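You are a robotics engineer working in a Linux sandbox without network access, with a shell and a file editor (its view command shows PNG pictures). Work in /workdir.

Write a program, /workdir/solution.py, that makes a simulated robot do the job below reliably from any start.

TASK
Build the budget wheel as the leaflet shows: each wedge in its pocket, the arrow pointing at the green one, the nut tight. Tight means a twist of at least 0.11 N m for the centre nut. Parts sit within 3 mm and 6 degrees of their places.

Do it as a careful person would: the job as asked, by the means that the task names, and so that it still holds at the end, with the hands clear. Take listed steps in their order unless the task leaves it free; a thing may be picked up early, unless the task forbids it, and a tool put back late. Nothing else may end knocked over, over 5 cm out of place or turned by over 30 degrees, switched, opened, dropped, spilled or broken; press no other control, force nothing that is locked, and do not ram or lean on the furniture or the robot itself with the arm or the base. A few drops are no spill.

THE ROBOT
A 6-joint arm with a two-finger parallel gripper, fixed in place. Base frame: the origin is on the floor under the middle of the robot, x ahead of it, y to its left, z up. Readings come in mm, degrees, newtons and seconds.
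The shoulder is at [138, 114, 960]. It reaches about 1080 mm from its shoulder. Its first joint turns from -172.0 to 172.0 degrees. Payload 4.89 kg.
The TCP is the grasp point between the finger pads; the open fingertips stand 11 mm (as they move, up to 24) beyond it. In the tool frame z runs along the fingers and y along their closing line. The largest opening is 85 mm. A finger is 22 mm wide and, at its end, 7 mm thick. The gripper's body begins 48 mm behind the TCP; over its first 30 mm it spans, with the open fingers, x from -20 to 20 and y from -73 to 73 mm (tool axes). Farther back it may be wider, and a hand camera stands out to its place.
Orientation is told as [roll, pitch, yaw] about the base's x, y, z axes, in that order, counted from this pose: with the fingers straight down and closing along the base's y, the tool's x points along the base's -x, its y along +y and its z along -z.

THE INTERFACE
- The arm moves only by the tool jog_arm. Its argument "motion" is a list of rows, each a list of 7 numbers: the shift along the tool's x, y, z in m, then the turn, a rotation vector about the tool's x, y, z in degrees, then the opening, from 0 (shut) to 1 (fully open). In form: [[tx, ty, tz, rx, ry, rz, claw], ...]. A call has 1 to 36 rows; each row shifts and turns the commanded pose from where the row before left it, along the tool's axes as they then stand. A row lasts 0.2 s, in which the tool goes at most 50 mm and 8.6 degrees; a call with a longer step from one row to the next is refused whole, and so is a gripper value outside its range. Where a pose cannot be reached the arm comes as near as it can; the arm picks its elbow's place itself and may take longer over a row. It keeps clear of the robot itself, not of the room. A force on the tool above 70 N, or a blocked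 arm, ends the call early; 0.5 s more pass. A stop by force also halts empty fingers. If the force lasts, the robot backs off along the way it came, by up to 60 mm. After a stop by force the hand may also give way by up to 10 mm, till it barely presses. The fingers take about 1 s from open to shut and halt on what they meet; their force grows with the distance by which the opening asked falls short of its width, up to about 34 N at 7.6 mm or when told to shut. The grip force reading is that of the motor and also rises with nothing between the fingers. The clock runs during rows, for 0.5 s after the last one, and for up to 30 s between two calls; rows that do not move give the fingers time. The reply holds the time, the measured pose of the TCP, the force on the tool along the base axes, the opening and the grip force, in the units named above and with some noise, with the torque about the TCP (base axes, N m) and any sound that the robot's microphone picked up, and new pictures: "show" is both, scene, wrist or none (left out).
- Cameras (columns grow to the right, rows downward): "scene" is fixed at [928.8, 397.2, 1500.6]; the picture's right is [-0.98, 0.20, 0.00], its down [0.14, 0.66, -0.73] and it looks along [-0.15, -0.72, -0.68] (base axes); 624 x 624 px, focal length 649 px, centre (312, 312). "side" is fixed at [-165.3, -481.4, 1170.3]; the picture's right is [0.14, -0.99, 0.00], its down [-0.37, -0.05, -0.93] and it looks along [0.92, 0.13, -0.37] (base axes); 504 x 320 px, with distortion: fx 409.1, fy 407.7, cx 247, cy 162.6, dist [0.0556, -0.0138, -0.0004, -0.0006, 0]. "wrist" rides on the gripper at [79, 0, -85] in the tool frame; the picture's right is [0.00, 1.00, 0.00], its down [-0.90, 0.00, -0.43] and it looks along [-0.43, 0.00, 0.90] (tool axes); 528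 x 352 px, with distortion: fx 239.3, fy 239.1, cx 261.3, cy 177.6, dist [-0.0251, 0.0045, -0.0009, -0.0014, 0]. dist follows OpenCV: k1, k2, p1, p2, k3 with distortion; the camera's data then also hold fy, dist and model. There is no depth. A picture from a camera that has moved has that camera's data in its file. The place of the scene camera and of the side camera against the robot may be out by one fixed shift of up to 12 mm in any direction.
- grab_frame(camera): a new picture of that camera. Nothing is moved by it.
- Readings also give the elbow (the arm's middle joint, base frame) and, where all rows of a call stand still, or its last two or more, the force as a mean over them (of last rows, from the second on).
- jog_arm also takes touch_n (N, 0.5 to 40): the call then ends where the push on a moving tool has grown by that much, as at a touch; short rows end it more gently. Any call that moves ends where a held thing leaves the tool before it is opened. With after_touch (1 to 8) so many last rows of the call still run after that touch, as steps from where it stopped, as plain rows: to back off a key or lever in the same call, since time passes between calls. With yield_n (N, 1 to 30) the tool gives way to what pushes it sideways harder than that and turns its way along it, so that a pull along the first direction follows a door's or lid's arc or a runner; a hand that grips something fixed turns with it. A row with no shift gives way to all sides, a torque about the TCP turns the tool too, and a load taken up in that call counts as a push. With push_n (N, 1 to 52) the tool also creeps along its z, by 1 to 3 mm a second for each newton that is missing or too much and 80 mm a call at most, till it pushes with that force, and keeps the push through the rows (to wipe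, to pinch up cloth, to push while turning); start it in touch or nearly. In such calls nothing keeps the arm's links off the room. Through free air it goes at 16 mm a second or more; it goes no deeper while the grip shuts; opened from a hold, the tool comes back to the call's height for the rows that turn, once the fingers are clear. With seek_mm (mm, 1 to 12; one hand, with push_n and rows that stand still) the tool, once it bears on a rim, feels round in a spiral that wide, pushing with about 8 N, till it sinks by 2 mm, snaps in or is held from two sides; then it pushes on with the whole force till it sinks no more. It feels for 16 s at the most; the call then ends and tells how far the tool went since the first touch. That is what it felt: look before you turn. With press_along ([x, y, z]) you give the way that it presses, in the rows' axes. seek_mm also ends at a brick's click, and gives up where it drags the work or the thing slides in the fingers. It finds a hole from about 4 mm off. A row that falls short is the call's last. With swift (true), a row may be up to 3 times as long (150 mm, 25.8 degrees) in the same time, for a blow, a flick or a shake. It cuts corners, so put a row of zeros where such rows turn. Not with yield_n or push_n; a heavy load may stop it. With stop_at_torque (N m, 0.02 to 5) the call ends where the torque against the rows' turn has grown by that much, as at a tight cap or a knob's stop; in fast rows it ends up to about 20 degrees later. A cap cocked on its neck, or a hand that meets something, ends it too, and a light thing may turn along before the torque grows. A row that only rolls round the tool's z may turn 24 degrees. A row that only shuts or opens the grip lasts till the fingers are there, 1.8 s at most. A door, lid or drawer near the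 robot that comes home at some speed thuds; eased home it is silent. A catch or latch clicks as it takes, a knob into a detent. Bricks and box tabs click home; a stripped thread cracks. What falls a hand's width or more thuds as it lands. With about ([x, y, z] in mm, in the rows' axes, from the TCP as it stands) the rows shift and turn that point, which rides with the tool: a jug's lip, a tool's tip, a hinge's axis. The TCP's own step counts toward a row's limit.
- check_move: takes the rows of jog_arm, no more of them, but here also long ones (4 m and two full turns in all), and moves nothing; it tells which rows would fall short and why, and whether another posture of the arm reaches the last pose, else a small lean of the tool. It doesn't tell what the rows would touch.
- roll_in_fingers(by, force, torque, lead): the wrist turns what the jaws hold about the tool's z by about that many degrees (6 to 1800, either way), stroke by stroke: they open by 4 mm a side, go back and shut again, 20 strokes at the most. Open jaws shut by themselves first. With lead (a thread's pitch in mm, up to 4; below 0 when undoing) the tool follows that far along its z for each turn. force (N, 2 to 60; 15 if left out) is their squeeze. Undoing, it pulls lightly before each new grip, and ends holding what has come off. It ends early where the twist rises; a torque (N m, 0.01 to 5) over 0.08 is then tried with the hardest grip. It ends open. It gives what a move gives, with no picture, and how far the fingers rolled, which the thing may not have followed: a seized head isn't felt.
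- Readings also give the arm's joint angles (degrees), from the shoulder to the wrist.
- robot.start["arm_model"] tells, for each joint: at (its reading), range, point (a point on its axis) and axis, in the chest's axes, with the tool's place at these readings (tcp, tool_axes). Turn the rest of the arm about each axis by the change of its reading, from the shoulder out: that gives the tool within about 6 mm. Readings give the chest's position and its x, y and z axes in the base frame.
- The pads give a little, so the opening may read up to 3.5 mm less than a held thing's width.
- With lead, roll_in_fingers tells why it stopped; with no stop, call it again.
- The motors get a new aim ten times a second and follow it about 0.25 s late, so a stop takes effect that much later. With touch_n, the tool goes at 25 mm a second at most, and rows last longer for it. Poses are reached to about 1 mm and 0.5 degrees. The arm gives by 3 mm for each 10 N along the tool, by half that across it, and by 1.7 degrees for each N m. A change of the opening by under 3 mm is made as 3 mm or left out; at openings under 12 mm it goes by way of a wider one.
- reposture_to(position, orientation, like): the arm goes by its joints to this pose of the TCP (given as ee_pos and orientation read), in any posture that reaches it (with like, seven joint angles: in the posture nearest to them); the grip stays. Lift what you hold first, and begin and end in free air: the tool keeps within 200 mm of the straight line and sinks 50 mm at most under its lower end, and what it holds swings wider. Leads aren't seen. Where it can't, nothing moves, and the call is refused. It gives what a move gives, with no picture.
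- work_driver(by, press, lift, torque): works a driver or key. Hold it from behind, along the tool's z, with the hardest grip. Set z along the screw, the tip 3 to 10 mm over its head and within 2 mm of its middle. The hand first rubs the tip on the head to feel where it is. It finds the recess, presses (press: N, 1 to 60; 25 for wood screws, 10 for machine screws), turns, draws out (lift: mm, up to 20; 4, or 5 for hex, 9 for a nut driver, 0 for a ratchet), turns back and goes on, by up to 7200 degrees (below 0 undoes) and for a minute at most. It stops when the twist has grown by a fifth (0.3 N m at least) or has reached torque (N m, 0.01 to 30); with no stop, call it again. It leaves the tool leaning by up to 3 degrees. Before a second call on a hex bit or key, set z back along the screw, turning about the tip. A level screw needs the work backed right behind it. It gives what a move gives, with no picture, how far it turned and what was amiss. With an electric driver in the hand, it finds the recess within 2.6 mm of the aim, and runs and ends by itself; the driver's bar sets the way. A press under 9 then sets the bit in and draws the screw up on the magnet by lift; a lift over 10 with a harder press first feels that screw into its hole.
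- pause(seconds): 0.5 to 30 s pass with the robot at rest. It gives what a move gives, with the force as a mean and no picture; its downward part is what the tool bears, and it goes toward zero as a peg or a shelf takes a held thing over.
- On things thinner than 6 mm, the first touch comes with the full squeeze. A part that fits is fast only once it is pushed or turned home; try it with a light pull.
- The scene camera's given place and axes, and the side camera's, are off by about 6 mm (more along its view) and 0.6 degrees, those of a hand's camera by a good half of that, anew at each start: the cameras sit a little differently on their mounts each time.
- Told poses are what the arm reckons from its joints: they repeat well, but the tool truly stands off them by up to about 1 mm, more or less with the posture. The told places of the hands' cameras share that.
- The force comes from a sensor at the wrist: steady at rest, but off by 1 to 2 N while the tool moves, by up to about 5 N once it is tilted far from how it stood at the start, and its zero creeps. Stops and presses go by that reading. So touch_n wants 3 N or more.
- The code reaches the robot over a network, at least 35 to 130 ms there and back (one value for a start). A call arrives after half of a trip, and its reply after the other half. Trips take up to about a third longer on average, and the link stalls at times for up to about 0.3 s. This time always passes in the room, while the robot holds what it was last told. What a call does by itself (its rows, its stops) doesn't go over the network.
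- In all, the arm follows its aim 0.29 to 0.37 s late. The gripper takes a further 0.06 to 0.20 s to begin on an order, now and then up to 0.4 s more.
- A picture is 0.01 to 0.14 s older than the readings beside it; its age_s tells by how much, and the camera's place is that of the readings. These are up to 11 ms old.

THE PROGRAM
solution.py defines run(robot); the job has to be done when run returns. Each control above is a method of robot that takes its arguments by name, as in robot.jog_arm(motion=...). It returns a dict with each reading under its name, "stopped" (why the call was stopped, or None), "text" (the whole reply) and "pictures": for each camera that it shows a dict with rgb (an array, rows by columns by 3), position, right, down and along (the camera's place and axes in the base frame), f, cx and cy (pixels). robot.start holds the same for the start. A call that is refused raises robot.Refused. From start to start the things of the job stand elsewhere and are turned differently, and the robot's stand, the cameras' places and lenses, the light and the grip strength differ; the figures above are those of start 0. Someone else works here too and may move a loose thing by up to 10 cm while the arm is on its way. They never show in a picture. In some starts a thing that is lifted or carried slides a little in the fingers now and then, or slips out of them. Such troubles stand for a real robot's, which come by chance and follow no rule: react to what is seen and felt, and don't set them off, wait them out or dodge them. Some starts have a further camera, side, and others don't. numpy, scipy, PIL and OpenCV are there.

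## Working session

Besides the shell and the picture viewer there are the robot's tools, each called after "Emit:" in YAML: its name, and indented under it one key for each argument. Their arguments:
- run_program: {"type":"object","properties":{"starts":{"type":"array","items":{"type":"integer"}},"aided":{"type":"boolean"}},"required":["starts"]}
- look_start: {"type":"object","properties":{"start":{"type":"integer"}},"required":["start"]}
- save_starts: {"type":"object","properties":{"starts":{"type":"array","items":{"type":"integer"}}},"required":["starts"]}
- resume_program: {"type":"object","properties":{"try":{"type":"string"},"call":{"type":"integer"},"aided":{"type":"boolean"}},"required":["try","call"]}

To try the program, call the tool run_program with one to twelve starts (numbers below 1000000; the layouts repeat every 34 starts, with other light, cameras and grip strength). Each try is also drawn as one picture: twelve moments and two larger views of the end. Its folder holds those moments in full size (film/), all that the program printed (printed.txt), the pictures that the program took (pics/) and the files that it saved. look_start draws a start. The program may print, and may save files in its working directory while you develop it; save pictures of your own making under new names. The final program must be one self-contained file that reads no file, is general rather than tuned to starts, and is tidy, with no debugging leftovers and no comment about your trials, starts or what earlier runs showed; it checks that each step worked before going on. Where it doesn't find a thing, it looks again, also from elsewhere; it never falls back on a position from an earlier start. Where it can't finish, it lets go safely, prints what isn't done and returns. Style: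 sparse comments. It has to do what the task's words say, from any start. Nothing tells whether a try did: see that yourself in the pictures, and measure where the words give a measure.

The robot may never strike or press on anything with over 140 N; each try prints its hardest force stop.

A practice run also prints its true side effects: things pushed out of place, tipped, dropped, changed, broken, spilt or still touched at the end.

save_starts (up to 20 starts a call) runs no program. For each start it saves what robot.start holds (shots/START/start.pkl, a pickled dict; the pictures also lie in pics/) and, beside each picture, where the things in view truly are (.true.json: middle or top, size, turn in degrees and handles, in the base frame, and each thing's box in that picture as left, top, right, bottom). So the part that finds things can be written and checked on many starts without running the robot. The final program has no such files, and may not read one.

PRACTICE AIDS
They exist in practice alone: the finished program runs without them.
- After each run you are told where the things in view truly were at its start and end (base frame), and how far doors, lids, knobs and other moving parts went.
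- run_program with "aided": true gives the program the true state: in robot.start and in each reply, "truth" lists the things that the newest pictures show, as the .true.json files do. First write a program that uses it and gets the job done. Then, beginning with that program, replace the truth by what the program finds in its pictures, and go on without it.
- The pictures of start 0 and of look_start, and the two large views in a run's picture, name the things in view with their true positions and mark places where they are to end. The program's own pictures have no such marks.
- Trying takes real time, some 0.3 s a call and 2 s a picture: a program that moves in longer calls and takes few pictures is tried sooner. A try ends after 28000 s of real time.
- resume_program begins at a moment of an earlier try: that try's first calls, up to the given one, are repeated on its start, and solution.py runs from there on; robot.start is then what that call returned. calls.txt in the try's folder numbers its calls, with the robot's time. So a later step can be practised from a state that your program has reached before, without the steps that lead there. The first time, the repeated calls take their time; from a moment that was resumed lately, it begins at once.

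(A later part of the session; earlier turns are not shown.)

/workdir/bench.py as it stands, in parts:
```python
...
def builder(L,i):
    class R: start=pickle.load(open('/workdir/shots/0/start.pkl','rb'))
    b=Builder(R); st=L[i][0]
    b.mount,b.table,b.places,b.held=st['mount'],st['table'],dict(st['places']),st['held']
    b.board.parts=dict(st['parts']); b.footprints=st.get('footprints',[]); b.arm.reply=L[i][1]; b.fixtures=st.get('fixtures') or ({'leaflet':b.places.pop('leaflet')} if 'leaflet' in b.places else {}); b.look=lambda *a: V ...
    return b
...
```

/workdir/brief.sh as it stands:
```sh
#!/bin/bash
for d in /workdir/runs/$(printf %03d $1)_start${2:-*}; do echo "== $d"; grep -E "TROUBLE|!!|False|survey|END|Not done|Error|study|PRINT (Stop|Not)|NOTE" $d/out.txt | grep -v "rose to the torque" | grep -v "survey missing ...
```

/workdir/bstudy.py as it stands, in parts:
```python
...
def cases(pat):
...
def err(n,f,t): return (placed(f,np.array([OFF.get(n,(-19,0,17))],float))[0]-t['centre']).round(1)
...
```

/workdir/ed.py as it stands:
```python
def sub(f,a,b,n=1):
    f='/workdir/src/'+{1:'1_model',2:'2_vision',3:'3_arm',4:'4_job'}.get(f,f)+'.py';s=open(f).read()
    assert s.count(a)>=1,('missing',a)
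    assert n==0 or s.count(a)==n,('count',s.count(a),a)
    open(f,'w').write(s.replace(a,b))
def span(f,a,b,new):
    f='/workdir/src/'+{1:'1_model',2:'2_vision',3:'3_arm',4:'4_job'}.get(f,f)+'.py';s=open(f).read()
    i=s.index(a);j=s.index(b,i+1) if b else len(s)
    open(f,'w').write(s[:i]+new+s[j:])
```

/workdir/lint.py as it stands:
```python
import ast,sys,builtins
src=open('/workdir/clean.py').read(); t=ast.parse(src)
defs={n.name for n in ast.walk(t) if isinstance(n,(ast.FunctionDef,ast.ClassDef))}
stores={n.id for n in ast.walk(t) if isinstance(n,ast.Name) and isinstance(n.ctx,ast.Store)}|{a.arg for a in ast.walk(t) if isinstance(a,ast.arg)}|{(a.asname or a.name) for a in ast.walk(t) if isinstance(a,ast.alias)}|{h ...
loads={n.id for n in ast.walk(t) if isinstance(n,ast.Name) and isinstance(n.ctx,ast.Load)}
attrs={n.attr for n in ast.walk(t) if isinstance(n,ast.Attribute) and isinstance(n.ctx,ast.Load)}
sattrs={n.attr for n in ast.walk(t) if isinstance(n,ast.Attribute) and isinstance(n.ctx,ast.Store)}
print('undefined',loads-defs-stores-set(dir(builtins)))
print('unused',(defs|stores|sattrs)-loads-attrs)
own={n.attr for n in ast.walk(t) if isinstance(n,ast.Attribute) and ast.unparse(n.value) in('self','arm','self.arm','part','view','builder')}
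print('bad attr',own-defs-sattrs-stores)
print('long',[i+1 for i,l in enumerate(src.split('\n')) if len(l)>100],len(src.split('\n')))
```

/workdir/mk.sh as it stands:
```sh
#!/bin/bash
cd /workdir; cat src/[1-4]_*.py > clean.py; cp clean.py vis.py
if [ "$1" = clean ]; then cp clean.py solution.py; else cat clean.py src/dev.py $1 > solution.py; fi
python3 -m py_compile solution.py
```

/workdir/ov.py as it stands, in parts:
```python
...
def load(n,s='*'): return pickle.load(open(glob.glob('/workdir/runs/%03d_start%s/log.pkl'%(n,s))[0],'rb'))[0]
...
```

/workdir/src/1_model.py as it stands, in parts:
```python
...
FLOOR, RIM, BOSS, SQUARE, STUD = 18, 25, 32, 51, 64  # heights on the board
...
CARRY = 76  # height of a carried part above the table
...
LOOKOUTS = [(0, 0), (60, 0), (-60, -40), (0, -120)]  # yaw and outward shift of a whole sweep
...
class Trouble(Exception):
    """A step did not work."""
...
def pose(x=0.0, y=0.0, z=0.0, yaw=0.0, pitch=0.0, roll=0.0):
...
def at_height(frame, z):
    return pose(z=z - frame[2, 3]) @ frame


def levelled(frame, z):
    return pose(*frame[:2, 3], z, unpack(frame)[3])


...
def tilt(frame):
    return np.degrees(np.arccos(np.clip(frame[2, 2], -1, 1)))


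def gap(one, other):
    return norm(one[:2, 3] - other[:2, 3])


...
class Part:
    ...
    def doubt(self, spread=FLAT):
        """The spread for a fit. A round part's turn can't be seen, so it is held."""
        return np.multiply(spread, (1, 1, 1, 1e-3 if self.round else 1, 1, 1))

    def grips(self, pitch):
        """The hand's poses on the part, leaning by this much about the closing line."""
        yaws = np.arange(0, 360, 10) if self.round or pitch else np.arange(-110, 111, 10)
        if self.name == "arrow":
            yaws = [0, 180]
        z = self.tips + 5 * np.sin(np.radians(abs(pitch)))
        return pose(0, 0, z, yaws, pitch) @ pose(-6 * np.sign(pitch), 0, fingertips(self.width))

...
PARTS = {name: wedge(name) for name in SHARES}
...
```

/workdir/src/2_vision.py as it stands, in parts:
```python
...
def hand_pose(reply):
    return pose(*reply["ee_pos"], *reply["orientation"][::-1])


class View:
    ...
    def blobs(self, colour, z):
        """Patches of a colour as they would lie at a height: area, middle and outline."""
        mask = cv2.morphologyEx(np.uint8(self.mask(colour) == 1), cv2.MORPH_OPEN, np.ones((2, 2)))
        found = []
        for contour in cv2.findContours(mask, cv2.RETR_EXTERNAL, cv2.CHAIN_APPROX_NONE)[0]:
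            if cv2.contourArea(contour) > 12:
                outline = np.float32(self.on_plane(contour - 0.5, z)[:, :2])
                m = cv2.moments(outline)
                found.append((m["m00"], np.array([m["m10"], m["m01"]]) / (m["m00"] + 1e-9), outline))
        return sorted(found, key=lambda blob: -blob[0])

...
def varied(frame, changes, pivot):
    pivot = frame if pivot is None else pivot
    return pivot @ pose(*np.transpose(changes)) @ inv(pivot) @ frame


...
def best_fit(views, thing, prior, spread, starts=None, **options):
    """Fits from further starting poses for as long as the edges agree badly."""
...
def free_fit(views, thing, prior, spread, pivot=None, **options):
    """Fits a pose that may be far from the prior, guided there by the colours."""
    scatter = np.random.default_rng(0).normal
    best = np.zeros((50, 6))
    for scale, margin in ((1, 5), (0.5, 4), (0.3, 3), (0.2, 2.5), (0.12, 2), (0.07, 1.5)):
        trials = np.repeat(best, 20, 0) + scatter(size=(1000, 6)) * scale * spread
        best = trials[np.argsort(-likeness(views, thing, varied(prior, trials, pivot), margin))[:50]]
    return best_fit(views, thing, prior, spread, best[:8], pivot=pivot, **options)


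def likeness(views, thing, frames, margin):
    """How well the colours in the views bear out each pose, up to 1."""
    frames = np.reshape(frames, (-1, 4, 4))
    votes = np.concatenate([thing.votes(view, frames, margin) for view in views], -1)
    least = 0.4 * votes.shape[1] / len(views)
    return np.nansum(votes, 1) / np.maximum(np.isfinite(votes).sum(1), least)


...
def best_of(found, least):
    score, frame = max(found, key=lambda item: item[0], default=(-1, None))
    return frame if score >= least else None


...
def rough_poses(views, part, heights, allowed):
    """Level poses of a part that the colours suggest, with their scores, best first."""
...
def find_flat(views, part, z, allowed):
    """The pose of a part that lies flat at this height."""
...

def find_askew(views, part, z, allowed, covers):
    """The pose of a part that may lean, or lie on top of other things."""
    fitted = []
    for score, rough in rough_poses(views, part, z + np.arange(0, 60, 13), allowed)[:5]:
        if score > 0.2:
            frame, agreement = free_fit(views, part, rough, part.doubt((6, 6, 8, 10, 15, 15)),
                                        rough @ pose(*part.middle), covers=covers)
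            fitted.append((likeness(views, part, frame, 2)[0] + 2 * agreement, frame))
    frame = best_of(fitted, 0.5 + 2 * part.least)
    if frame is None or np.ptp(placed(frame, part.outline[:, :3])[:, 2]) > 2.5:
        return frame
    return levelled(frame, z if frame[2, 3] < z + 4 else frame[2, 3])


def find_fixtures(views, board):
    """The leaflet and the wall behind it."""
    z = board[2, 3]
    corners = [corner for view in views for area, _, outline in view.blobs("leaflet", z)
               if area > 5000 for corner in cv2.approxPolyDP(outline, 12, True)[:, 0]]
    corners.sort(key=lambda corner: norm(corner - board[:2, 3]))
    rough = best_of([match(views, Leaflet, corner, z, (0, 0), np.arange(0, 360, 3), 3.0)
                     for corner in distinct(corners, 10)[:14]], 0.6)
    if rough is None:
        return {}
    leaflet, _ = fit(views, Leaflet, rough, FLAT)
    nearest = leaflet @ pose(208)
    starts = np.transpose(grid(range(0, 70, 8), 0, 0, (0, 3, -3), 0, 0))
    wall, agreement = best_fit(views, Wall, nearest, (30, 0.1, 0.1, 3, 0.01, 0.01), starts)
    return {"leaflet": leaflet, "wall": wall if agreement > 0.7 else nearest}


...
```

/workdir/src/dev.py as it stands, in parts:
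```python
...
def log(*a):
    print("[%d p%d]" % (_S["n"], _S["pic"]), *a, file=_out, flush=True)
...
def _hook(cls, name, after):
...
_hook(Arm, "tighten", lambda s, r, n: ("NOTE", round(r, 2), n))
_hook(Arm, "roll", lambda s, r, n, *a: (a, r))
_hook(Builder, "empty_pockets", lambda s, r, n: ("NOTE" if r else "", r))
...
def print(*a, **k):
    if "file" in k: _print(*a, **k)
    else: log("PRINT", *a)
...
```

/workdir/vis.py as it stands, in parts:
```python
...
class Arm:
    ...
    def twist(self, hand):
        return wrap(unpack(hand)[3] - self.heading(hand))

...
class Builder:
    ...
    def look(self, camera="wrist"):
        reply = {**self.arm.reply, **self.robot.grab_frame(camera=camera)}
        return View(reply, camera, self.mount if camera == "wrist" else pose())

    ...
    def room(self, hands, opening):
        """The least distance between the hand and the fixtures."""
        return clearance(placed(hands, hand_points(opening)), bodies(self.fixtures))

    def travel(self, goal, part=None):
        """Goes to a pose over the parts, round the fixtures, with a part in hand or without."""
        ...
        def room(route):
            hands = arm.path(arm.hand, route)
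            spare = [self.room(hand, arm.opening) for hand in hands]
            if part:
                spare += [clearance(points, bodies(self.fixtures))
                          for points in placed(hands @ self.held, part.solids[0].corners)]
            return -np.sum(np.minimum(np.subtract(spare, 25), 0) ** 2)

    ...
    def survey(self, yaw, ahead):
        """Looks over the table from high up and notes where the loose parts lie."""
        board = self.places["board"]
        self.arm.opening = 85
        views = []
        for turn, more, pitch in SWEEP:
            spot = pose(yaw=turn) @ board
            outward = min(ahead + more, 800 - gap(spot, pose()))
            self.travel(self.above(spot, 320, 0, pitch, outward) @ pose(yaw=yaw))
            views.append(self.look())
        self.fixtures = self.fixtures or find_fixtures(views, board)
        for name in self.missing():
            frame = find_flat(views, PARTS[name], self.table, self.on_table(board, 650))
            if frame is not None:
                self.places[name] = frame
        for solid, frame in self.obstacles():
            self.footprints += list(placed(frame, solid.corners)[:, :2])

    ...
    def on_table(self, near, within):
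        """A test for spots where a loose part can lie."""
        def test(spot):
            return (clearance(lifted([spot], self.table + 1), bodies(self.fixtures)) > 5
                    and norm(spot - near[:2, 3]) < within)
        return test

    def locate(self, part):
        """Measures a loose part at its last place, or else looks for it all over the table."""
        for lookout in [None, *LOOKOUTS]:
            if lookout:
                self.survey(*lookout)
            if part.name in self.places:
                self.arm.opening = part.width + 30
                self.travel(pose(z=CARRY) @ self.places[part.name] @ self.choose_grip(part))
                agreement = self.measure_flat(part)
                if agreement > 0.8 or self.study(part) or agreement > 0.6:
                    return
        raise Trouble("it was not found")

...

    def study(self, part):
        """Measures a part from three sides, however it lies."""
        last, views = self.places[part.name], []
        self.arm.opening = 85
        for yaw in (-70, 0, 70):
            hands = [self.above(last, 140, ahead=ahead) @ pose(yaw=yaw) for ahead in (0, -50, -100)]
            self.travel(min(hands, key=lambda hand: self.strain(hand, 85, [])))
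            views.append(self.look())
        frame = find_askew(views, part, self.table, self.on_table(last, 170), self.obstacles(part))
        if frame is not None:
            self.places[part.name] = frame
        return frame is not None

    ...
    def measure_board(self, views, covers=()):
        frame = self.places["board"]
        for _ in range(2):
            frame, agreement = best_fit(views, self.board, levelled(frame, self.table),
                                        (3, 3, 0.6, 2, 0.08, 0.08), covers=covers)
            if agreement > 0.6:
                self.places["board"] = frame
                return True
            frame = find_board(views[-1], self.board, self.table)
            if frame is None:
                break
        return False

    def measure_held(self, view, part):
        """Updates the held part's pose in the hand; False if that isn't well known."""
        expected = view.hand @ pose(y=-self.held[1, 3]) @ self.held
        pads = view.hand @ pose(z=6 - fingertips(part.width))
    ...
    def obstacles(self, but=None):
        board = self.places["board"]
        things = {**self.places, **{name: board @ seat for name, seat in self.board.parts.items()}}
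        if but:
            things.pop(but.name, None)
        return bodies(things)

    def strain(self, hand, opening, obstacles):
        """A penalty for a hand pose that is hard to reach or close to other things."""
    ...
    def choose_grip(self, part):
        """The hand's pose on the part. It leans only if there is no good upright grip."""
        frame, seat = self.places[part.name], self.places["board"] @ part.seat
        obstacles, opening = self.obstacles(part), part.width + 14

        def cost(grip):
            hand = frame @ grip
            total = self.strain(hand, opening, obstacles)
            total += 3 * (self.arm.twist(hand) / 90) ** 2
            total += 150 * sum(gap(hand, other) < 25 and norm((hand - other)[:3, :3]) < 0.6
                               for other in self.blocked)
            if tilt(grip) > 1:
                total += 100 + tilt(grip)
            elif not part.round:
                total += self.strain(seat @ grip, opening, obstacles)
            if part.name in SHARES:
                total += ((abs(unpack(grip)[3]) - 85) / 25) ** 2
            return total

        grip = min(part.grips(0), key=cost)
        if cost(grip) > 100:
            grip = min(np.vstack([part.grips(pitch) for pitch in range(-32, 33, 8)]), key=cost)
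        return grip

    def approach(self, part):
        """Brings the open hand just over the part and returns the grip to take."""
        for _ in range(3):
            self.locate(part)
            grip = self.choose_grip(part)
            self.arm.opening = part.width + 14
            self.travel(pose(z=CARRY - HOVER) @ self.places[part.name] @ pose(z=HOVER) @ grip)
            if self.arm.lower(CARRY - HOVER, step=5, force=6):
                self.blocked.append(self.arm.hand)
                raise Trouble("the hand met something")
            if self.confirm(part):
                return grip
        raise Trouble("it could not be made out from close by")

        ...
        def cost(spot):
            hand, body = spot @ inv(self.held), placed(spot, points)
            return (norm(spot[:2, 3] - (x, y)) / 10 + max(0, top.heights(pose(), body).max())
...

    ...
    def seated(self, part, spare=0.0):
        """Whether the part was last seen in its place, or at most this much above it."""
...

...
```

```bash
cd /workdir && cat > /tmp/e.py <<'E'
from ed import *
span(2,'def find_askew','def find_fixtures','''def find_askew(views, part, z, allowed, covers):
    """The pose of a part that may lean, or lie on top of other things, but face up."""
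    roughs = rough_poses(views, part, z + np.arange(0, 60, 13), allowed)[:4]
    fitted = []
    for lean, bonus in ((0.01, 0.3), (15, 0)):
        for _, rough in roughs:
            frame, agreement = free_fit(views, part, rough, part.doubt((6, 6, 8, 10, lean, lean)),
                                        rough @ pose(*part.middle), covers=covers)
            score = likeness(views, part, frame, 2)[0]
            if agreement > 0.6 and score > 0.5:
                fitted.append((score + 2 * agreement + bonus, frame))
        if best_of(fitted, 2.9) is not None:
            break
    frame = best_of(fitted, 0)
    if frame is None or tilt(frame) > 40:
        return None
    return levelled(frame, z) if tilt(frame) < 1 and frame[2, 3] < z + 4 else frame


''')
span(4,'    def locate','    def study','''    def locate(self, part, wary):
        """Measures a loose part at its last place, or else looks for it all over the table."""
        for lookout in [None, *LOOKOUTS]:
            if lookout:
                self.survey(*lookout)
            if part.name in self.places:
                agreement = 0 if wary else self.measure_flat(part)
                if agreement > 0.8 or self.study(part) or agreement > 0.6:
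                    return
        raise Trouble("it was not found face up")

    def measure_flat(self, part):
        """Measures a part that was last seen on the bare table; returns how well it fits."""
        last = self.places[part.name]
        if last[2, 3] > self.table + 8 or gap(last, self.places["board"]) < 110:
            return 0
        self.arm.opening = part.width + 30
        self.travel(pose(z=CARRY) @ last @ self.choose_grip(part))
        view = self.look()
        rough = find_flat([view], part, self.table, self.on_table(last, 170))
        if rough is None:
            return 0
        self.places[part.name], agreement = best_fit([view], part, rough, part.doubt())
        return agreement

''')
sub(4,'''        if frame is not None:
            self.places[part.name] = frame
        return frame is not None
''','''        if frame is None:
            return False
        board = self.places["board"]
        on_stud = part.thread and gap(frame, board) < 5 and frame[2, 3] < self.table + STUD - 2
        self.places[part.name] = at_height(board, frame[2, 3]) if on_stud else frame
        return True
''')
sub(4,'''        for _ in range(3):
            self.locate(part)
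''','''        for wary in (False, False, True):
            self.locate(part, wary)
''')
sub(4,"        if cost(grip) > 100:\n","        if cost(grip) > 100 and not self.seated(part, part.thread):\n")
sub(2,'''                found.append((m["m00"], np.array([m["m10"], m["m01"]]) / (m["m00"] + 1e-9), outline))
''','''                area = moments["m00"] + 1e-9
                found.append((area, np.array([moments["m10"], moments["m01"]]) / area, outline))
''')
sub(2,"m = cv2.moments","moments = cv2.moments")
sub(2,'''        best = trials[np.argsort(-likeness(views, thing, varied(prior, trials, pivot), margin))[:50]]
''','''        scores = likeness(views, thing, varied(prior, trials, pivot), margin)
        best = trials[np.argsort(-scores)[:50]]
''')
sub('dev','''_hook(Arm, "roll", lambda s, r, n, *a: (a, r))''','''_hook(Arm, "roll", lambda s, r, n, *a: (a, r[0], int(r[1])))''')
E
./py /tmp/e.py && ./mk.sh && ./py lint.py; cat > /tmp/a.py <<'E'
from bstudy import *
for name,i,n,b,views,t in cases('016*'):
    part=PARTS[n]; t0=time.time()
    f=find_askew(views,part,b.table,b.on_table(b.places[n],170),b.obstacles(part))
    print(name[-2:],i,n,t['tilt'],None if f is None else (err(n,f,t),round(tilt(f))),round(time.time()-t0),end='; ')
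E
./py /tmp/a.py | tr -s ' ' | sed 's/array//g'; grep -h "left the tool" runs/0*/out.txt | grep TROUBLE | cut -c1-100; grep -c "settle" runs/015*/out.txt runs/016*/out.txt
```

```text
undefined set()
unused {'__init__', '_', 'run'}
bad attr set()
long [] 1282
15 24 blue 0 (([-0.3, 1.1, -0.1]), 0) 2; 15 37 orange 32 (([-0.6, -0.4, -0.2]), 31) 6; 15 52 purple 24 (([0.1, 0.2, 0.4]), 24) 5; 15 77 red 10 (([-0.6, 0.8, 0.1]), 10) 7; 15 92 teal 90 None 9; 15 109 yellow 11 (([-0.2, -0. , -0. ]), 10) 7; 15 118 yellow 14 (([-0.5, 0.3, 0.1]), 14) 6; 15 154 arrow 15 (([-0.5, 0.7, -1.1]), 16) 6; 16 18 blue 14 (([-0.1, 0.8, 0.7]), 14) 5; 16 33 orange 26 (([-0.1, -0.1, 0.3]), 26) 7; 16 58 green 2 (([-0.5, 0.1, 0.9]), 0) 4; 16 110 pink 0 (([-0.1, 0.1, 0.3]), 0) 1; 16 144 nut 0 (([-0.6, -0.3, 0.1]), 0) 2; 16 153 nut 0 (([ 0. , 0.1, -0.1]), 0) 3; 17 38 orange 7 (([-0.8, 0.1, -0.8]), 7) 8; 17 53 purple 88 None 9; 17 70 green 53 None 6; 17 97 red 136 None 7; 17 129 teal 120 None 9; 17 152 yellow 0 None 0; 17 169 pink 90 None 9; 17 205 hub 0 (([-0.1, 0. , -0.3]), 0) 1; 17 272 nut 0 None 7; 17 288 nut 7 (([ 0.9, 0.2, -0.8]), 0) 7; 17 293 nut 6 (([-0. , -0.4, -0.7]), 0) 6; [111 p34] TROUBLE ['fit_part:green', 'pick:green'] stopped in row 5: the held thing left the tool; t
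[171 p48] TROUBLE ['fit_part:teal', 'pick:teal'] stopped in row 5: the held thing left the tool; the
[322 p87] TROUBLE ['fit_part:nut', 'set_down:nut'] stopped in row 5: the held thing left the tool; t
[66 p30] TROUBLE ['fit_part:blue', 'pick:blue'] stopped in row 5: the held thing left the tool; the 
[495 p130] TROUBLE ['fit_part:arrow', 'insert:arrow'] stopped in row 5: the held thing left the tool
runs/015_start1/out.txt:6
runs/015_start12/out.txt:0
runs/015_start2/out.txt:6
runs/015_start21/out.txt:2
runs/015_start3/out.txt:2
runs/015_start5/out.txt:4
runs/015_start8/out.txt:5
runs/015_start9/out.txt:3
runs/016_start15/out.txt:2
runs/016_start16/out.txt:5
runs/016_start17/out.txt:4
```

Emit:
run_program:
  starts: [18,19,20,22,23,24,25,26,27,28]
  aided: true

```text
start 18: the program ran to its end; ended at 744 s after 326 calls; force stops 0; side effects: none; picture: runs/017_start18/film.png
truly, at the start (base frame, mm): round budget board middle [636.0, -424.0, 772.0], turned -135.0 degrees; blue wedge middle [598.0, -678.0, 757.0], turned 140.0 degrees; orange wedge middle [769.0, -256.0, 757.0], turned -129.0 degrees; purple wedge middle [424.0, -459.0, 757.0], turned 156.0 degrees; green wedge middle [436.0, -661.0, 757.0], turned 121.0 degrees; red wedge middle [837.0, -87.0, 757.0], turned 24.0 degrees; teal wedge middle [538.0, -603.0, 757.0], turned -140.0 degrees; yellow wedge middle [670.0, -209.0, 757.0], turned 48.0 degrees; pink wedge middle [339.0, -536.0, 757.0], turned -158.0 degrees; hub disc middle [897.0, -184.0, 745.0], turned 95.0 degrees; pointer arrow middle [498.0, -523.0, 745.0], turned 55.0 degrees; centre nut middle [705.0, -584.0, 748.0], turned -163.0 degrees
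truly, at the end (base frame, mm): round budget board middle [636.0, -424.0, 772.0], turned -135.0 degrees; blue wedge middle [668.0, -377.0, 775.0], turned 56.0 degrees; orange wedge middle [597.0, -384.0, 775.0], turned 135.0 degrees; purple wedge middle [580.0, -425.0, 775.0], turned -178.0 degrees; green wedge middle [597.0, -464.0, 775.0], turned -135.0 degrees; red wedge middle [638.0, -480.0, 775.0], turned -88.0 degrees; teal wedge middle [671.0, -469.0, 775.0], turned -52.0 degrees; yellow wedge middle [688.0, -448.0, 775.0], turned -25.0 degrees; pink wedge middle [693.0, -428.0, 775.0], turned -4.0 degrees; hub disc middle [637.0, -424.0, 777.0], turned 68.0 degrees; pointer arrow middle [626.0, -434.0, 787.0], turned -134.0 degrees; centre nut middle [636.0, -424.0, 800.0], turned 144.0 degrees; wheel leaflet middle [1000.0, -314.0, 873.0], turned -135.0 degrees
truly, parts that move: third window handle turns from 0 (shut) to 90 (open) degrees: 0 at the start, 0 to 0 on the way, 0 at the end

start 19: the program ran to its end; ended at 696 s after 289 calls; force stops 0; side effects: none; picture: runs/017_start19/film.png
truly, at the start (base frame, mm): round budget board middle [604.0, -320.0, 772.0], turned -139.0 degrees; blue wedge middle [518.0, -693.0, 757.0], turned -150.0 degrees; orange wedge middle [764.0, -169.0, 757.0], turned 61.0 degrees; purple wedge middle [430.0, -409.0, 757.0], turned -49.0 degrees; green wedge middle [374.0, -536.0, 757.0], turned -76.0 degrees; red wedge middle [847.0, -22.0, 757.0], turned 60.0 degrees; teal wedge middle [569.0, -535.0, 757.0], turned 112.0 degrees; yellow wedge middle [688.0, -81.0, 757.0], turned -106.0 degrees; pink wedge middle [273.0, -478.0, 757.0], turned -113.0 degrees; hub disc middle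 [958.0, -68.0, 745.0], turned -73.0 degrees; pointer arrow middle [506.0, -464.0, 745.0], turned -141.0 degrees; centre nut middle [665.0, -473.0, 748.0], turned -6.0 degrees
truly, at the end (base frame, mm): round budget board middle [603.0, -319.0, 772.0], turned -139.0 degrees; blue wedge middle [639.0, -274.0, 775.0], turned 52.0 degrees; orange wedge middle [566.0, -277.0, 775.0], turned 131.0 degrees; purple wedge middle [547.0, -317.0, 775.0], turned 178.0 degrees; green wedge middle [560.0, -355.0, 775.0], turned -139.0 degrees; red wedge middle [601.0, -375.0, 775.0], turned -92.0 degrees; teal wedge middle [635.0, -365.0, 775.0], turned -56.0 degrees; yellow wedge middle [652.0, -346.0, 775.0], turned -29.0 degrees; pink wedge middle [659.0, -326.0, 775.0], turned -8.0 degrees; hub disc middle [604.0, -319.0, 777.0], turned -106.0 degrees; pointer arrow middle [593.0, -328.0, 787.0], turned -139.0 degrees; centre nut middle [603.0, -319.0, 800.0], turned -7.0 degrees; wheel leaflet middle [996.0, -247.0, 873.0], turned -135.0 degrees
truly, parts that move: third window handle turns from 0 (shut) to 90 (open) degrees: 0 at the start, 0 to 0 on the way, 0 at the end

start 20: the program ran to its end; ended at 765 s after 323 calls; force stops 0; side effects: none; picture: runs/017_start20/film.png
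truly, at the start (base frame, mm): round budget board middle [579.0, -378.0, 772.0], turned -136.0 degrees; blue wedge middle [485.0, -724.0, 757.0], turned -134.0 degrees; orange wedge middle [777.0, -181.0, 757.0], turned -50.0 degrees; purple wedge middle [391.0, -435.0, 757.0], turned 180.0 degrees; green wedge middle [396.0, -611.0, 757.0], turned -139.0 degrees; red wedge middle [711.0, -82.0, 757.0], turned 11.0 degrees; teal wedge middle [530.0, -598.0, 757.0], turned 84.0 degrees; yellow wedge middle [717.0, -246.0, 757.0], turned -37.0 degrees; pink wedge middle [300.0, -520.0, 757.0], turned -79.0 degrees; hub disc middle [916.0, -32.0, 745.0], turned 51.0 degrees; pointer arrow middle [472.0, -543.0, 745.0], turned -145.0 degrees; centre nut middle [626.0, -618.0, 748.0], turned 81.0 degrees
truly, at the end (base frame, mm): round budget board middle [578.0, -378.0, 772.0], turned -136.0 degrees; blue wedge middle [611.0, -331.0, 775.0], turned 54.0 degrees; orange wedge middle [540.0, -337.0, 775.0], turned 134.0 degrees; purple wedge middle [522.0, -378.0, 775.0], turned -179.0 degrees; green wedge middle [538.0, -417.0, 775.0], turned -136.0 degrees; red wedge middle [580.0, -434.0, 775.0], turned -89.0 degrees; teal wedge middle [613.0, -422.0, 775.0], turned -53.0 degrees; yellow wedge middle [629.0, -403.0, 775.0], turned -26.0 degrees; pink wedge middle [635.0, -382.0, 775.0], turned -4.0 degrees; hub disc middle [579.0, -378.0, 777.0], turned 13.0 degrees; pointer arrow middle [569.0, -387.0, 787.0], turned -136.0 degrees; centre nut middle [578.0, -378.0, 800.0], turned 81.0 degrees; wheel leaflet middle [957.0, -279.0, 873.0], turned -137.0 degrees
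truly, parts that move: third window handle turns from 0 (shut) to 90 (open) degrees: 0 at the start, 0 to 0 on the way, 0 at the end

start 22: the program ran to its end; ended at 784 s after 353 calls; force stops 0; side effects: none; picture: runs/017_start22/film.png
truly, at the start (base frame, mm): round budget board middle [577.0, -315.0, 772.0], turned -138.0 degrees; blue wedge middle [489.0, -679.0, 757.0], turned -154.0 degrees; orange wedge middle [766.0, -133.0, 757.0], turned -140.0 degrees; purple wedge middle [369.0, -368.0, 757.0], turned -169.0 degrees; green wedge middle [336.0, -518.0, 757.0], turned -168.0 degrees; red wedge middle [872.0, 99.0, 757.0], turned -140.0 degrees; teal wedge middle [584.0, -576.0, 757.0], turned -64.0 degrees; yellow wedge middle [672.0, -61.0, 757.0], turned 54.0 degrees; pink wedge middle [212.0, -460.0, 757.0], turned 17.0 degrees; hub disc middle [814.0, -43.0, 745.0], turned 137.0 degrees; pointer arrow middle [459.0, -450.0, 745.0], turned -159.0 degrees; centre nut middle [704.0, -467.0, 748.0], turned 110.0 degrees
truly, at the end (base frame, mm): round budget board middle [577.0, -315.0, 772.0], turned -138.0 degrees; blue wedge middle [611.0, -271.0, 775.0], turned 53.0 degrees; orange wedge middle [539.0, -273.0, 775.0], turned 132.0 degrees; purple wedge middle [520.0, -313.0, 775.0], turned 179.0 degrees; green wedge middle [535.0, -353.0, 775.0], turned -138.0 degrees; red wedge middle [575.0, -372.0, 775.0], turned -91.0 degrees; teal wedge middle [608.0, -362.0, 775.0], turned -55.0 degrees; yellow wedge middle [626.0, -341.0, 775.0], turned -28.0 degrees; pink wedge middle [633.0, -321.0, 775.0], turned -7.0 degrees; hub disc middle [576.0, -315.0, 777.0], turned 103.0 degrees; pointer arrow middle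 [566.0, -325.0, 787.0], turned -138.0 degrees; centre nut middle [577.0, -315.0, 800.0], turned 112.0 degrees; wheel leaflet middle [943.0, -201.0, 873.0], turned -135.0 degrees
truly, parts that move: third window handle turns from 0 (shut) to 90 (open) degrees: 0 at the start, 0 to 0 on the way, 0 at the end

start 23: the program ran to its end; ended at 896 s after 394 calls; force stops 0; side effects: none; picture: runs/017_start23/film.png
truly, at the start (base frame, mm): round budget board middle [663.0, -256.0, 772.0], turned -145.0 degrees; blue wedge middle [596.0, -664.0, 757.0], turned -141.0 degrees; orange wedge middle [827.0, -135.0, 757.0], turned 37.0 degrees; purple wedge middle [494.0, -382.0, 757.0], turned -139.0 degrees; green wedge middle [410.0, -549.0, 757.0], turned 110.0 degrees; red wedge middle [888.0, -27.0, 757.0], turned 64.0 degrees; teal wedge middle [728.0, -426.0, 757.0], turned 44.0 degrees; yellow wedge middle [758.0, -59.0, 757.0], turned 53.0 degrees; pink wedge middle [385.0, -433.0, 757.0], turned 35.0 degrees; hub disc middle [831.0, 51.0, 745.0], turned 56.0 degrees; pointer arrow middle [530.0, -518.0, 745.0], turned 18.0 degrees; centre nut middle [808.0, -475.0, 748.0], turned -57.0 degrees
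truly, at the end (base frame, mm): round budget board middle [664.0, -254.0, 772.0], turned -145.0 degrees; blue wedge middle [703.0, -214.0, 775.0], turned 46.0 degrees; orange wedge middle [632.0, -208.0, 775.0], turned 125.0 degrees; purple wedge middle [608.0, -246.0, 775.0], turned 172.0 degrees; green wedge middle [618.0, -287.0, 775.0], turned -145.0 degrees; red wedge middle [656.0, -310.0, 775.0], turned -98.0 degrees; teal wedge middle [690.0, -304.0, 775.0], turned -62.0 degrees; yellow wedge middle [710.0, -287.0, 775.0], turned -35.0 degrees; pink wedge middle [719.0, -268.0, 775.0], turned -14.0 degrees; hub disc middle [664.0, -255.0, 777.0], turned 31.0 degrees; pointer arrow middle [653.0, -262.0, 787.0], turned -145.0 degrees; centre nut middle [664.0, -254.0, 800.0], turned -58.0 degrees; wheel leaflet middle [1070.0, -172.0, 873.0], turned -135.0 degrees

start 24: the program ran to its end; ended at 763 s after 321 calls; force stops 0; side effects: none; picture: runs/017_start24/film.png
truly, at the start (base frame, mm): round budget board middle [707.0, -283.0, 772.0], turned -135.0 degrees; blue wedge middle [671.0, -573.0, 757.0], turned -15.0 degrees; orange wedge middle [787.0, -115.0, 757.0], turned 55.0 degrees; purple wedge middle [501.0, -305.0, 757.0], turned -132.0 degrees; green wedge middle [473.0, -441.0, 757.0], turned -103.0 degrees; red wedge middle [857.0, 87.0, 757.0], turned -74.0 degrees; teal wedge middle [599.0, -466.0, 757.0], turned -141.0 degrees; yellow wedge middle [796.0, 9.0, 757.0], turned 117.0 degrees; pink wedge middle [356.0, -470.0, 757.0], turned 111.0 degrees; hub disc middle [941.0, -55.0, 745.0], turned -7.0 degrees; pointer arrow middle [559.0, -374.0, 745.0], turned -171.0 degrees; centre nut middle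 [825.0, -380.0, 748.0], turned 109.0 degrees
truly, at the end (base frame, mm): round budget board middle [707.0, -282.0, 772.0], turned -135.0 degrees; blue wedge middle [738.0, -235.0, 775.0], turned 56.0 degrees; orange wedge middle [667.0, -243.0, 775.0], turned 135.0 degrees; purple wedge middle [651.0, -284.0, 775.0], turned -178.0 degrees; green wedge middle [667.0, -322.0, 775.0], turned -135.0 degrees; red wedge middle [708.0, -339.0, 775.0], turned -89.0 degrees; teal wedge middle [741.0, -326.0, 775.0], turned -52.0 degrees; yellow wedge middle [758.0, -306.0, 775.0], turned -25.0 degrees; pink wedge middle [763.0, -286.0, 775.0], turned -3.0 degrees; hub disc middle [706.0, -282.0, 777.0], turned -31.0 degrees; pointer arrow middle [696.0, -292.0, 787.0], turned -136.0 degrees; centre nut middle [707.0, -282.0, 800.0], turned 108.0 degrees; wheel leaflet middle [1070.0, -172.0, 873.0], turned -135.0 degrees

start 25: the program ran to its end; ended at 1084 s after 554 calls; force stops 0; side effects: none; picture: runs/017_start25/film.png
truly, at the start (base frame, mm): round budget board middle [754.0, -323.0, 772.0], turned 134.0 degrees; blue wedge middle [649.0, -601.0, 757.0], turned 31.0 degrees; orange wedge middle [858.0, -158.0, 757.0], turned 44.0 degrees; purple wedge middle [453.0, -338.0, 757.0], turned 105.0 degrees; green wedge middle [462.0, -517.0, 757.0], turned 27.0 degrees; red wedge middle [949.0, 109.0, 757.0], turned -147.0 degrees; teal wedge middle [597.0, -467.0, 757.0], turned -134.0 degrees; yellow wedge middle [844.0, -31.0, 757.0], turned 37.0 degrees; pink wedge middle [398.0, -452.0, 757.0], turned -120.0 degrees; hub disc middle [997.0, -10.0, 745.0], turned 16.0 degrees; pointer arrow middle [533.0, -297.0, 745.0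], turned -31.0 degrees; centre nut middle [691.0, -507.0, 748.0], turned -128.0 degrees
truly, at the end (base frame, mm): round budget board middle [754.0, -323.0, 772.0], turned 134.0 degrees; blue wedge middle [800.0, -356.0, 775.0], turned -35.0 degrees; orange wedge middle [796.0, -284.0, 775.0], turned 43.0 degrees; purple wedge middle [754.0, -267.0, 775.0], turned 90.0 degrees; green wedge middle [716.0, -283.0, 775.0], turned 133.0 degrees; red wedge middle [698.0, -324.0, 775.0], turned -179.0 degrees; teal wedge middle [709.0, -356.0, 775.0], turned -143.0 degrees; yellow wedge middle [729.0, -373.0, 775.0], turned -117.0 degrees; pink wedge middle [749.0, -380.0, 775.0], turned -95.0 degrees; hub disc middle [755.0, -323.0, 777.0], turned -9.0 degrees; pointer arrow middle [532.0, -295.0, 745.0], turned -29.0 degrees; centre nut middle [691.0, -507.0, 748.0], turned -128.0 degrees
truly, parts that move: third window handle turns from 0 (shut) to 90 (open) degrees: 0 at the start, 0 to 0 on the way, 0 at the end

start 26: the program ran to its end; ended at 838 s after 350 calls; force stops 0; side effects: none; picture: runs/017_start26/film.png
truly, at the start (base frame, mm): round budget board middle [672.0, -391.0, 772.0], turned -137.0 degrees; blue wedge middle [533.0, -767.0, 757.0], turned 57.0 degrees; orange wedge middle [814.0, -231.0, 757.0], turned 91.0 degrees; purple wedge middle [500.0, -294.0, 757.0], turned 28.0 degrees; green wedge middle [428.0, -554.0, 757.0], turned -33.0 degrees; red wedge middle [799.0, -23.0, 757.0], turned -3.0 degrees; teal wedge middle [585.0, -583.0, 757.0], turned 72.0 degrees; yellow wedge middle [697.0, -159.0, 757.0], turned 52.0 degrees; pink wedge middle [356.0, -652.0, 757.0], turned 114.0 degrees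; hub disc middle [942.0, -60.0, 745.0], turned 7.0 degrees; pointer arrow middle [511.0, -469.0, 745.0], turned -144.0 degrees; centre nut middle [676.0, -595.0, 748.0], turned 145.0 degrees
truly, at the end (base frame, mm): round budget board middle [672.0, -390.0, 772.0], turned -137.0 degrees; blue wedge middle [705.0, -345.0, 775.0], turned 54.0 degrees; orange wedge middle [633.0, -350.0, 775.0], turned 133.0 degrees; purple wedge middle [615.0, -391.0, 775.0], turned -180.0 degrees; green wedge middle [631.0, -429.0, 775.0], turned -137.0 degrees; red wedge middle [672.0, -447.0, 775.0], turned -90.0 degrees; teal wedge middle [705.0, -436.0, 775.0], turned -54.0 degrees; yellow wedge middle [723.0, -416.0, 775.0], turned -27.0 degrees; pink wedge middle [728.0, -396.0, 775.0], turned -5.0 degrees; hub disc middle [672.0, -391.0, 777.0], turned -21.0 degrees; pointer arrow middle [662.0, -400.0, 787.0], turned -137.0 degrees; centre nut middle [672.0, -390.0, 800.0], turned 101.0 degrees; wheel leaflet middle [1035.0, -278.0, 873.0], turned -135.0 degrees
truly, parts that move: third window handle turns from 0 (shut) to 90 (open) degrees: 0 at the start, 0 to 0 on the way, 0 at the end

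start 27: the program ran to its end; ended at 771 s after 328 calls; force stops 0; side effects: none; picture: runs/017_start27/film.png
truly, at the start (base frame, mm): round budget board middle [715.0, -371.0, 772.0], turned -133.0 degrees; blue wedge middle [605.0, -702.0, 757.0], turned -146.0 degrees; orange wedge middle [835.0, -221.0, 757.0], turned 154.0 degrees; purple wedge middle [482.0, -392.0, 757.0], turned -143.0 degrees; green wedge middle [425.0, -535.0, 757.0], turned 48.0 degrees; red wedge middle [850.0, -52.0, 757.0], turned -132.0 degrees; teal wedge middle [654.0, -585.0, 757.0], turned 165.0 degrees; yellow wedge middle [751.0, -119.0, 757.0], turned -26.0 degrees; pink wedge middle [321.0, -494.0, 757.0], turned -125.0 degrees; hub disc middle [999.0, -66.0, 745.0], turned 175.0 degrees; pointer arrow middle [552.0, -485.0, 745.0], turned -163.0 degrees; centre nut middle [790.0, -501.0, 748.0], turned 53.0 degrees
truly, at the end (base frame, mm): round budget board middle [714.0, -370.0, 772.0], turned -133.0 degrees; blue wedge middle [745.0, -323.0, 775.0], turned 57.0 degrees; orange wedge middle [673.0, -332.0, 775.0], turned 137.0 degrees; purple wedge middle [658.0, -374.0, 775.0], turned -176.0 degrees; green wedge middle [676.0, -412.0, 775.0], turned -133.0 degrees; red wedge middle [718.0, -427.0, 775.0], turned -86.0 degrees; teal wedge middle [750.0, -414.0, 775.0], turned -50.0 degrees; yellow wedge middle [766.0, -393.0, 775.0], turned -23.0 degrees; pink wedge middle [770.0, -372.0, 775.0], turned -2.0 degrees; hub disc middle [715.0, -371.0, 777.0], turned 144.0 degrees; pointer arrow middle [704.0, -380.0, 787.0], turned -133.0 degrees; centre nut middle [714.0, -370.0, 800.0], turned 2.0 degrees; wheel leaflet middle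 [1070.0, -243.0, 873.0], turned -135.0 degrees
truly, parts that move: third window handle turns from 0 (shut) to 90 (open) degrees: 0 at the start, 0 to 0 on the way, 0 at the end

start 28: the program ran to its end; ended at 857 s after 362 calls; force stops 0; side effects: none; picture: runs/017_start28/film.png
truly, at the start (base frame, mm): round budget board middle [678.0, -259.0, 772.0], turned 135.0 degrees; blue wedge middle [599.0, -639.0, 757.0], turned -1.0 degrees; orange wedge middle [846.0, -134.0, 757.0], turned 37.0 degrees; purple wedge middle [469.0, -347.0, 757.0], turned 105.0 degrees; green wedge middle [499.0, -484.0, 757.0], turned -138.0 degrees; red wedge middle [887.0, 54.0, 757.0], turned 92.0 degrees; teal wedge middle [627.0, -469.0, 757.0], turned -123.0 degrees; yellow wedge middle [752.0, -46.0, 757.0], turned 55.0 degrees; pink wedge middle [387.0, -436.0, 757.0], turned -93.0 degrees; hub disc middle [984.0, -33.0, 745.0], turned 73.0 degrees; pointer arrow middle [558.0, -420.0, 745.0], turned 157.0 degrees; centre nut middle [715.0, -524.0, 748.0], turned -76.0 degrees
truly, at the end (base frame, mm): round budget board middle [677.0, -258.0, 772.0], turned 134.0 degrees; blue wedge middle [723.0, -291.0, 775.0], turned -35.0 degrees; orange wedge middle [718.0, -219.0, 775.0], turned 44.0 degrees; purple wedge middle [676.0, -203.0, 775.0], turned 91.0 degrees; green wedge middle [638.0, -218.0, 775.0], turned 134.0 degrees; red wedge middle [621.0, -260.0, 775.0], turned -179.0 degrees; teal wedge middle [632.0, -292.0, 775.0], turned -143.0 degrees; yellow wedge middle [653.0, -309.0, 775.0], turned -115.0 degrees; pink wedge middle [672.0, -315.0, 775.0], turned -94.0 degrees; hub disc middle [677.0, -259.0, 777.0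], turned 48.0 degrees; pointer arrow middle [667.0, -249.0, 787.0], turned 135.0 degrees; centre nut middle [677.0, -258.0, 800.0], turned -67.0 degrees; wheel leaflet middle [1070.0, -172.0, 873.0], turned -135.0 degrees
truly, parts that move: third window handle turns from 0 (shut) to 90 (open) degrees: 0 at the start, 0 to 0 on the way, 0 at the end
```

```bash
cd /workdir && W=170 ./brief.sh 17 | grep -v END | head -70; grep -n "arrow" runs/017_start25/out.txt | head -24 | tr -s ' ' | cut -c1-200
```

```text
== /workdir/runs/017_start18
[319 p86] tighten NOTE 0.22 4
== /workdir/runs/017_start19
[282 p78] tighten NOTE 0.24 9
== /workdir/runs/017_start20
[54 p20] confirm orange False [0.11] [ 788.65 -193.92 740.01 -53.77 -0.02 0.02] vs true [-34.2 -40.9 0. -2.8] tilt 0
[316 p84] tighten NOTE 0.23 7
== /workdir/runs/017_start22
[346 p89] tighten NOTE 0.26 9
== /workdir/runs/017_start23
[142 p40] !! ['stopped in row 7: the held thing left the tool; the commanded pose is now the measured one']
[142 p40] TROUBLE ['insert:red'] stopped in row 7: the held thing left the tool; the commanded pose is now the measured one
[154 p45] study red True [0.98, 0.98, 0.32, 0.33] [858.65 -56.57 740.3 44.27 0. 0. ] vs true [0.1 0.2 0.3 0.3] tilt 0
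[328 p87] !! ['stopped in row 4: the held thing left the tool; the commanded pose is now the measured one']
[328 p87] TROUBLE ['set_down:nut'] stopped in row 4: the held thing left the tool; the commanded pose is now the measured one
[340 p92] study nut True [0.83, 0.83, 0.29, 0.32] [ 805.31 -468.03 740.3 0. 0. 0. ] vs true [ 0.2 0.2 0.3 55. ] tilt 0
[387 p97] tighten NOTE 0.23 9
== /workdir/runs/017_start24
[314 p81] tighten NOTE 0.22 5
== /workdir/runs/017_start25
[554 p135] TROUBLE ['fit_part:arrow'] arrow could not be fitted
[554 p135] PRINT Stopped: arrow could not be fitted
[554 p135] PRINT Not fitted: arrow, nut
== /workdir/runs/017_start26
[217 p64] measure_held False [0.42, 0.99] [ 0.18 0.1 -15.53 10.1 0.37 0.12] vs true [-0.4 -0.1 0.6 -5. ] tilt 0
[217 p64] TROUBLE ['insert:hub'] it is not where it was gripped
[282 p80] !! ['stopped in row 4: the held thing left the tool; the commanded pose is now the measured one']
[282 p80] TROUBLE ['insert:nut'] stopped in row 4: the held thing left the tool; the commanded pose is now the measured one
[294 p85] study nut True [0.82, 0.6, 0.44, 0.81] [ 675.81 -594.9 740.11 -0. 0. 0. ] vs true [ 0.2 0. 0.1 -145. ] tilt 0
[302 p87] measure_held False [0.62, 0.95] [ 5.73 -0.11 -38.19 49.9 -3.08 -3.91] vs true [ -5.9 1. -6.4 -144.8] tilt 0
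[302 p87] TROUBLE ['insert:nut'] it is not where it was gripped
[343 p93] tighten NOTE 0.29 6
== /workdir/runs/017_start27
[34 p14] !! ['stopped in row 5: the held thing left the tool; the commanded pose is now the measured one']
[46 p19] study blue True [0.98, 0.32, 0.97, 0.98] [ 586.74 -715.17 738.54 -148.33 0. 0. ] vs true [ 0.5 -1.4 -1.5 -0.3] tilt 0
[53 p20] !! ['stopped in row 8: the held thing left the tool; the commanded pose is now the measured one']
[53 p20] TROUBLE ['set_down:blue'] stopped in row 8: the held thing left the tool; the commanded pose is now the measured one
[65 p25] study blue True [0.96, 0.29, 0.97, 0.97] [ 529.54 -660.34 738.54 -146.24 0. 0. ] vs true [ 1.3 -1.2 -1.5 -0.2] tilt 0
[321 p91] tighten NOTE 0.28 5
== /workdir/runs/017_start28
[31 p14] confirm blue False [0.23] [ 621.48 -635.08 738.92 0.34 0.01 -0. ] vs true [-58.8 -21.5 -1.1 2.3] tilt 0
[189 p54] !! ['stopped in row 5: the held thing left the tool; the commanded pose is now the measured one']
[189 p54] TROUBLE ['insert:yellow'] stopped in row 5: the held thing left the tool; the commanded pose is now the measured one
[201 p59] study yellow True [0.96, 0.96, 0.53, 0.53] [758.93 -37.07 739.22 55.63 0. 0. ] vs true [ 1.1 0.4 -0.8 -0.4] tilt 0
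[355 p91] tighten NOTE 0.21 14
111:[244 p72] measure_flat arrow 1.0 [1.0] [ 520.47 -289.74 739.35 -30.75 -0. -0. ] vs true [-0.5 -0.2 -0.6 0.3] tilt 0
112:[247 p73] confirm arrow True [0.98] [ 520.71 -289.93 739.42 -30.73 -0. 0. ] vs true [-0.2 -0.3 -0.6 0.3] tilt 0
113:[250 p73] grasp arrow [ 7.15 0. -28.16 0.3 -8. -0.24] 24.0 37.8 t 470.5
114:[257 p74] measure_flat arrow 0.9789473684210526 [0.98] [ 521.54 -289.35 739.49 -30.81 -0. 0. ] vs true [-0.6 0.1 -0.5 0.2] tilt 0
115:[260 p75] confirm arrow True [0.97] [ 521.33 -289.3 739.44 -30.85 -0. 0. ] vs true [-0.8 0.1 -0.6 0.2] tilt 0
116:[262 p75] grasp arrow [ 6.43 0. -26.73 0.18 -7.9 -0.22] 24.0 37.7 t 495.0
117:[269 p76] measure_flat arrow 0.9789473684210526 [0.98] [ 521.69 -289.07 739.3 -30.78 -0. -0. ] vs true [-0.6 0.5 -0.7 0.2] tilt 0
118:[272 p77] confirm arrow True [0.97] [ 521.85 -289.13 739.41 -30.71 -0. -0. ] vs true [-0.5 0.5 -0.6 0.3] tilt 0
119:[275 p77] grasp arrow [ 6.43 0. -26.65 0.28 -8.2 0.06] 24.0 37.7 t 520.9
120:[280 p77] PRINT arrow: it could not be gripped from above
122:[287 p80] measure_flat arrow 1.0 [1.0] [ 521.36 -288.89 739.47 -30.91 0. 0. ] vs true [ 0.4 0.1 -0.5 0.1] tilt 0
123:[290 p81] confirm arrow True [0.98] [ 521. -288.41 739.65 -30.79 -0. 0. ] vs true [-0.2 0.3 -0.4 0.2] tilt 0
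124:[294 p81] grasp arrow [ 6.16 0. -27.05 0.2 -8.2 0.07] 24.0 37.4 t 558.3
125:[301 p82] measure_flat arrow 0.968421052631579 [0.97] [ 520.85 -287.57 739.48 -30.93 -0. 0. ] vs true [-0.2 0.1 -0.5 0.1] tilt 0
126:[304 p83] confirm arrow True [0.95] [ 520.69 -287.81 739.49 -30.97 0. 0. ] vs true [-0.3 -0.2 -0.5 0. ] tilt 0
127:[306 p83] grasp arrow [ 6.58 0. -27.45 0.02 -8.3 0.1 ] 24.0 38.0 t 583.0
128:[313 p84] measure_flat arrow 0.9894736842105263 [0.99] [ 520.45 -288.18 739.39 -31. -0. 0. ] vs true [-0.8 0.2 -0.6 0. ] tilt 0
129:[316 p85] confirm arrow True [0.96] [ 520.27 -288.01 739.36 -31.05 -0. 0. ] vs true [-1. 0.3 -0.6 -0. ] tilt 0
130:[318 p85] grasp arrow [ 6.2 0. -27.96 -0.09 -7.7 0.31] 24.0 37.4 t 607.3
131:[323 p85] PRINT arrow: it could not be gripped from above
133:[330 p88] measure_flat arrow 0.9894736842105263 [0.99] [ 520.13 -288.82 739.44 -30.94 0. 0. ] vs true [-0.4 0.9 -0.6 0.1] tilt 0
134:[333 p89] confirm arrow True [0.96] [ 520.04 -288.88 739.4 -30.96 0. 0. ] vs true [-0.4 0.8 -0.6 0. ] tilt 0
135:[335 p89] grasp arrow [ 6.94 0. -27.21 -0.25 -7.8 -0.06] 24.0 37.2 t 642.3
136:[342 p90] measure_flat arrow 1.0 [1.0] [ 520.18 -289.27 739.29 -30.9 -0. 0. ] vs true [ 0.4 -0.3 -0.7 0.1] tilt 0
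```

```bash
cd /workdir && cat > /tmp/a.py <<'E'
from bench import *
s=pickle.load(open('/workdir/shots/0/start.pkl','rb')); print(s['arm_model']['range'], s['arm_model']['at'])
L=load(17,25); b=builder(L,73); p=PARTS['arrow']; f=b.places['arrow']; seat=b.places['board']@p.seat; ob=b.obstacles(p)
for g in p.grips(0): print(b.arm.twist(f@g), b.strain(f@g,38,ob), b.arm.twist(seat@g), b.strain(seat@g,38,ob), b.room(pose(z=np.linspace(0,76,4))@seat@g,54))
S=pickle.load(open('/workdir/runs/017_start25/log.pkl','rb'))[1]
J=np.array([[S[i]['reply']['joint angles'][6], b.arm.twist(hand_pose(S[i]['reply']))] for i in S]); print(J[J[:,0].argsort()][[0,50,200,400,-1]])
E
./py /tmp/a.py
```

```text
[[-170.0, 170.0], [-95.0, 112.0], [0.0, 0.0], [2.0, 164.0], [-66.0, 273.0], [-170.0, 170.0], [-175.0, 175.0]] [-34.27, -2.9, 0.0, 114.88, 112.05, 90.03, -34.29]
15.679443038620917 0 168.73161423767766 883.4248330120804 56.55857924794702
-164.3205569613791 432.0556961379111 -11.268385762322339 10.263409244314293 56.55857924794702
[[-117.9   117.91]
 [ -25.3    25.33]
 [ -15.3    15.43]
 [   0.     -0.07]
 [  89.7   -89.76]]
```

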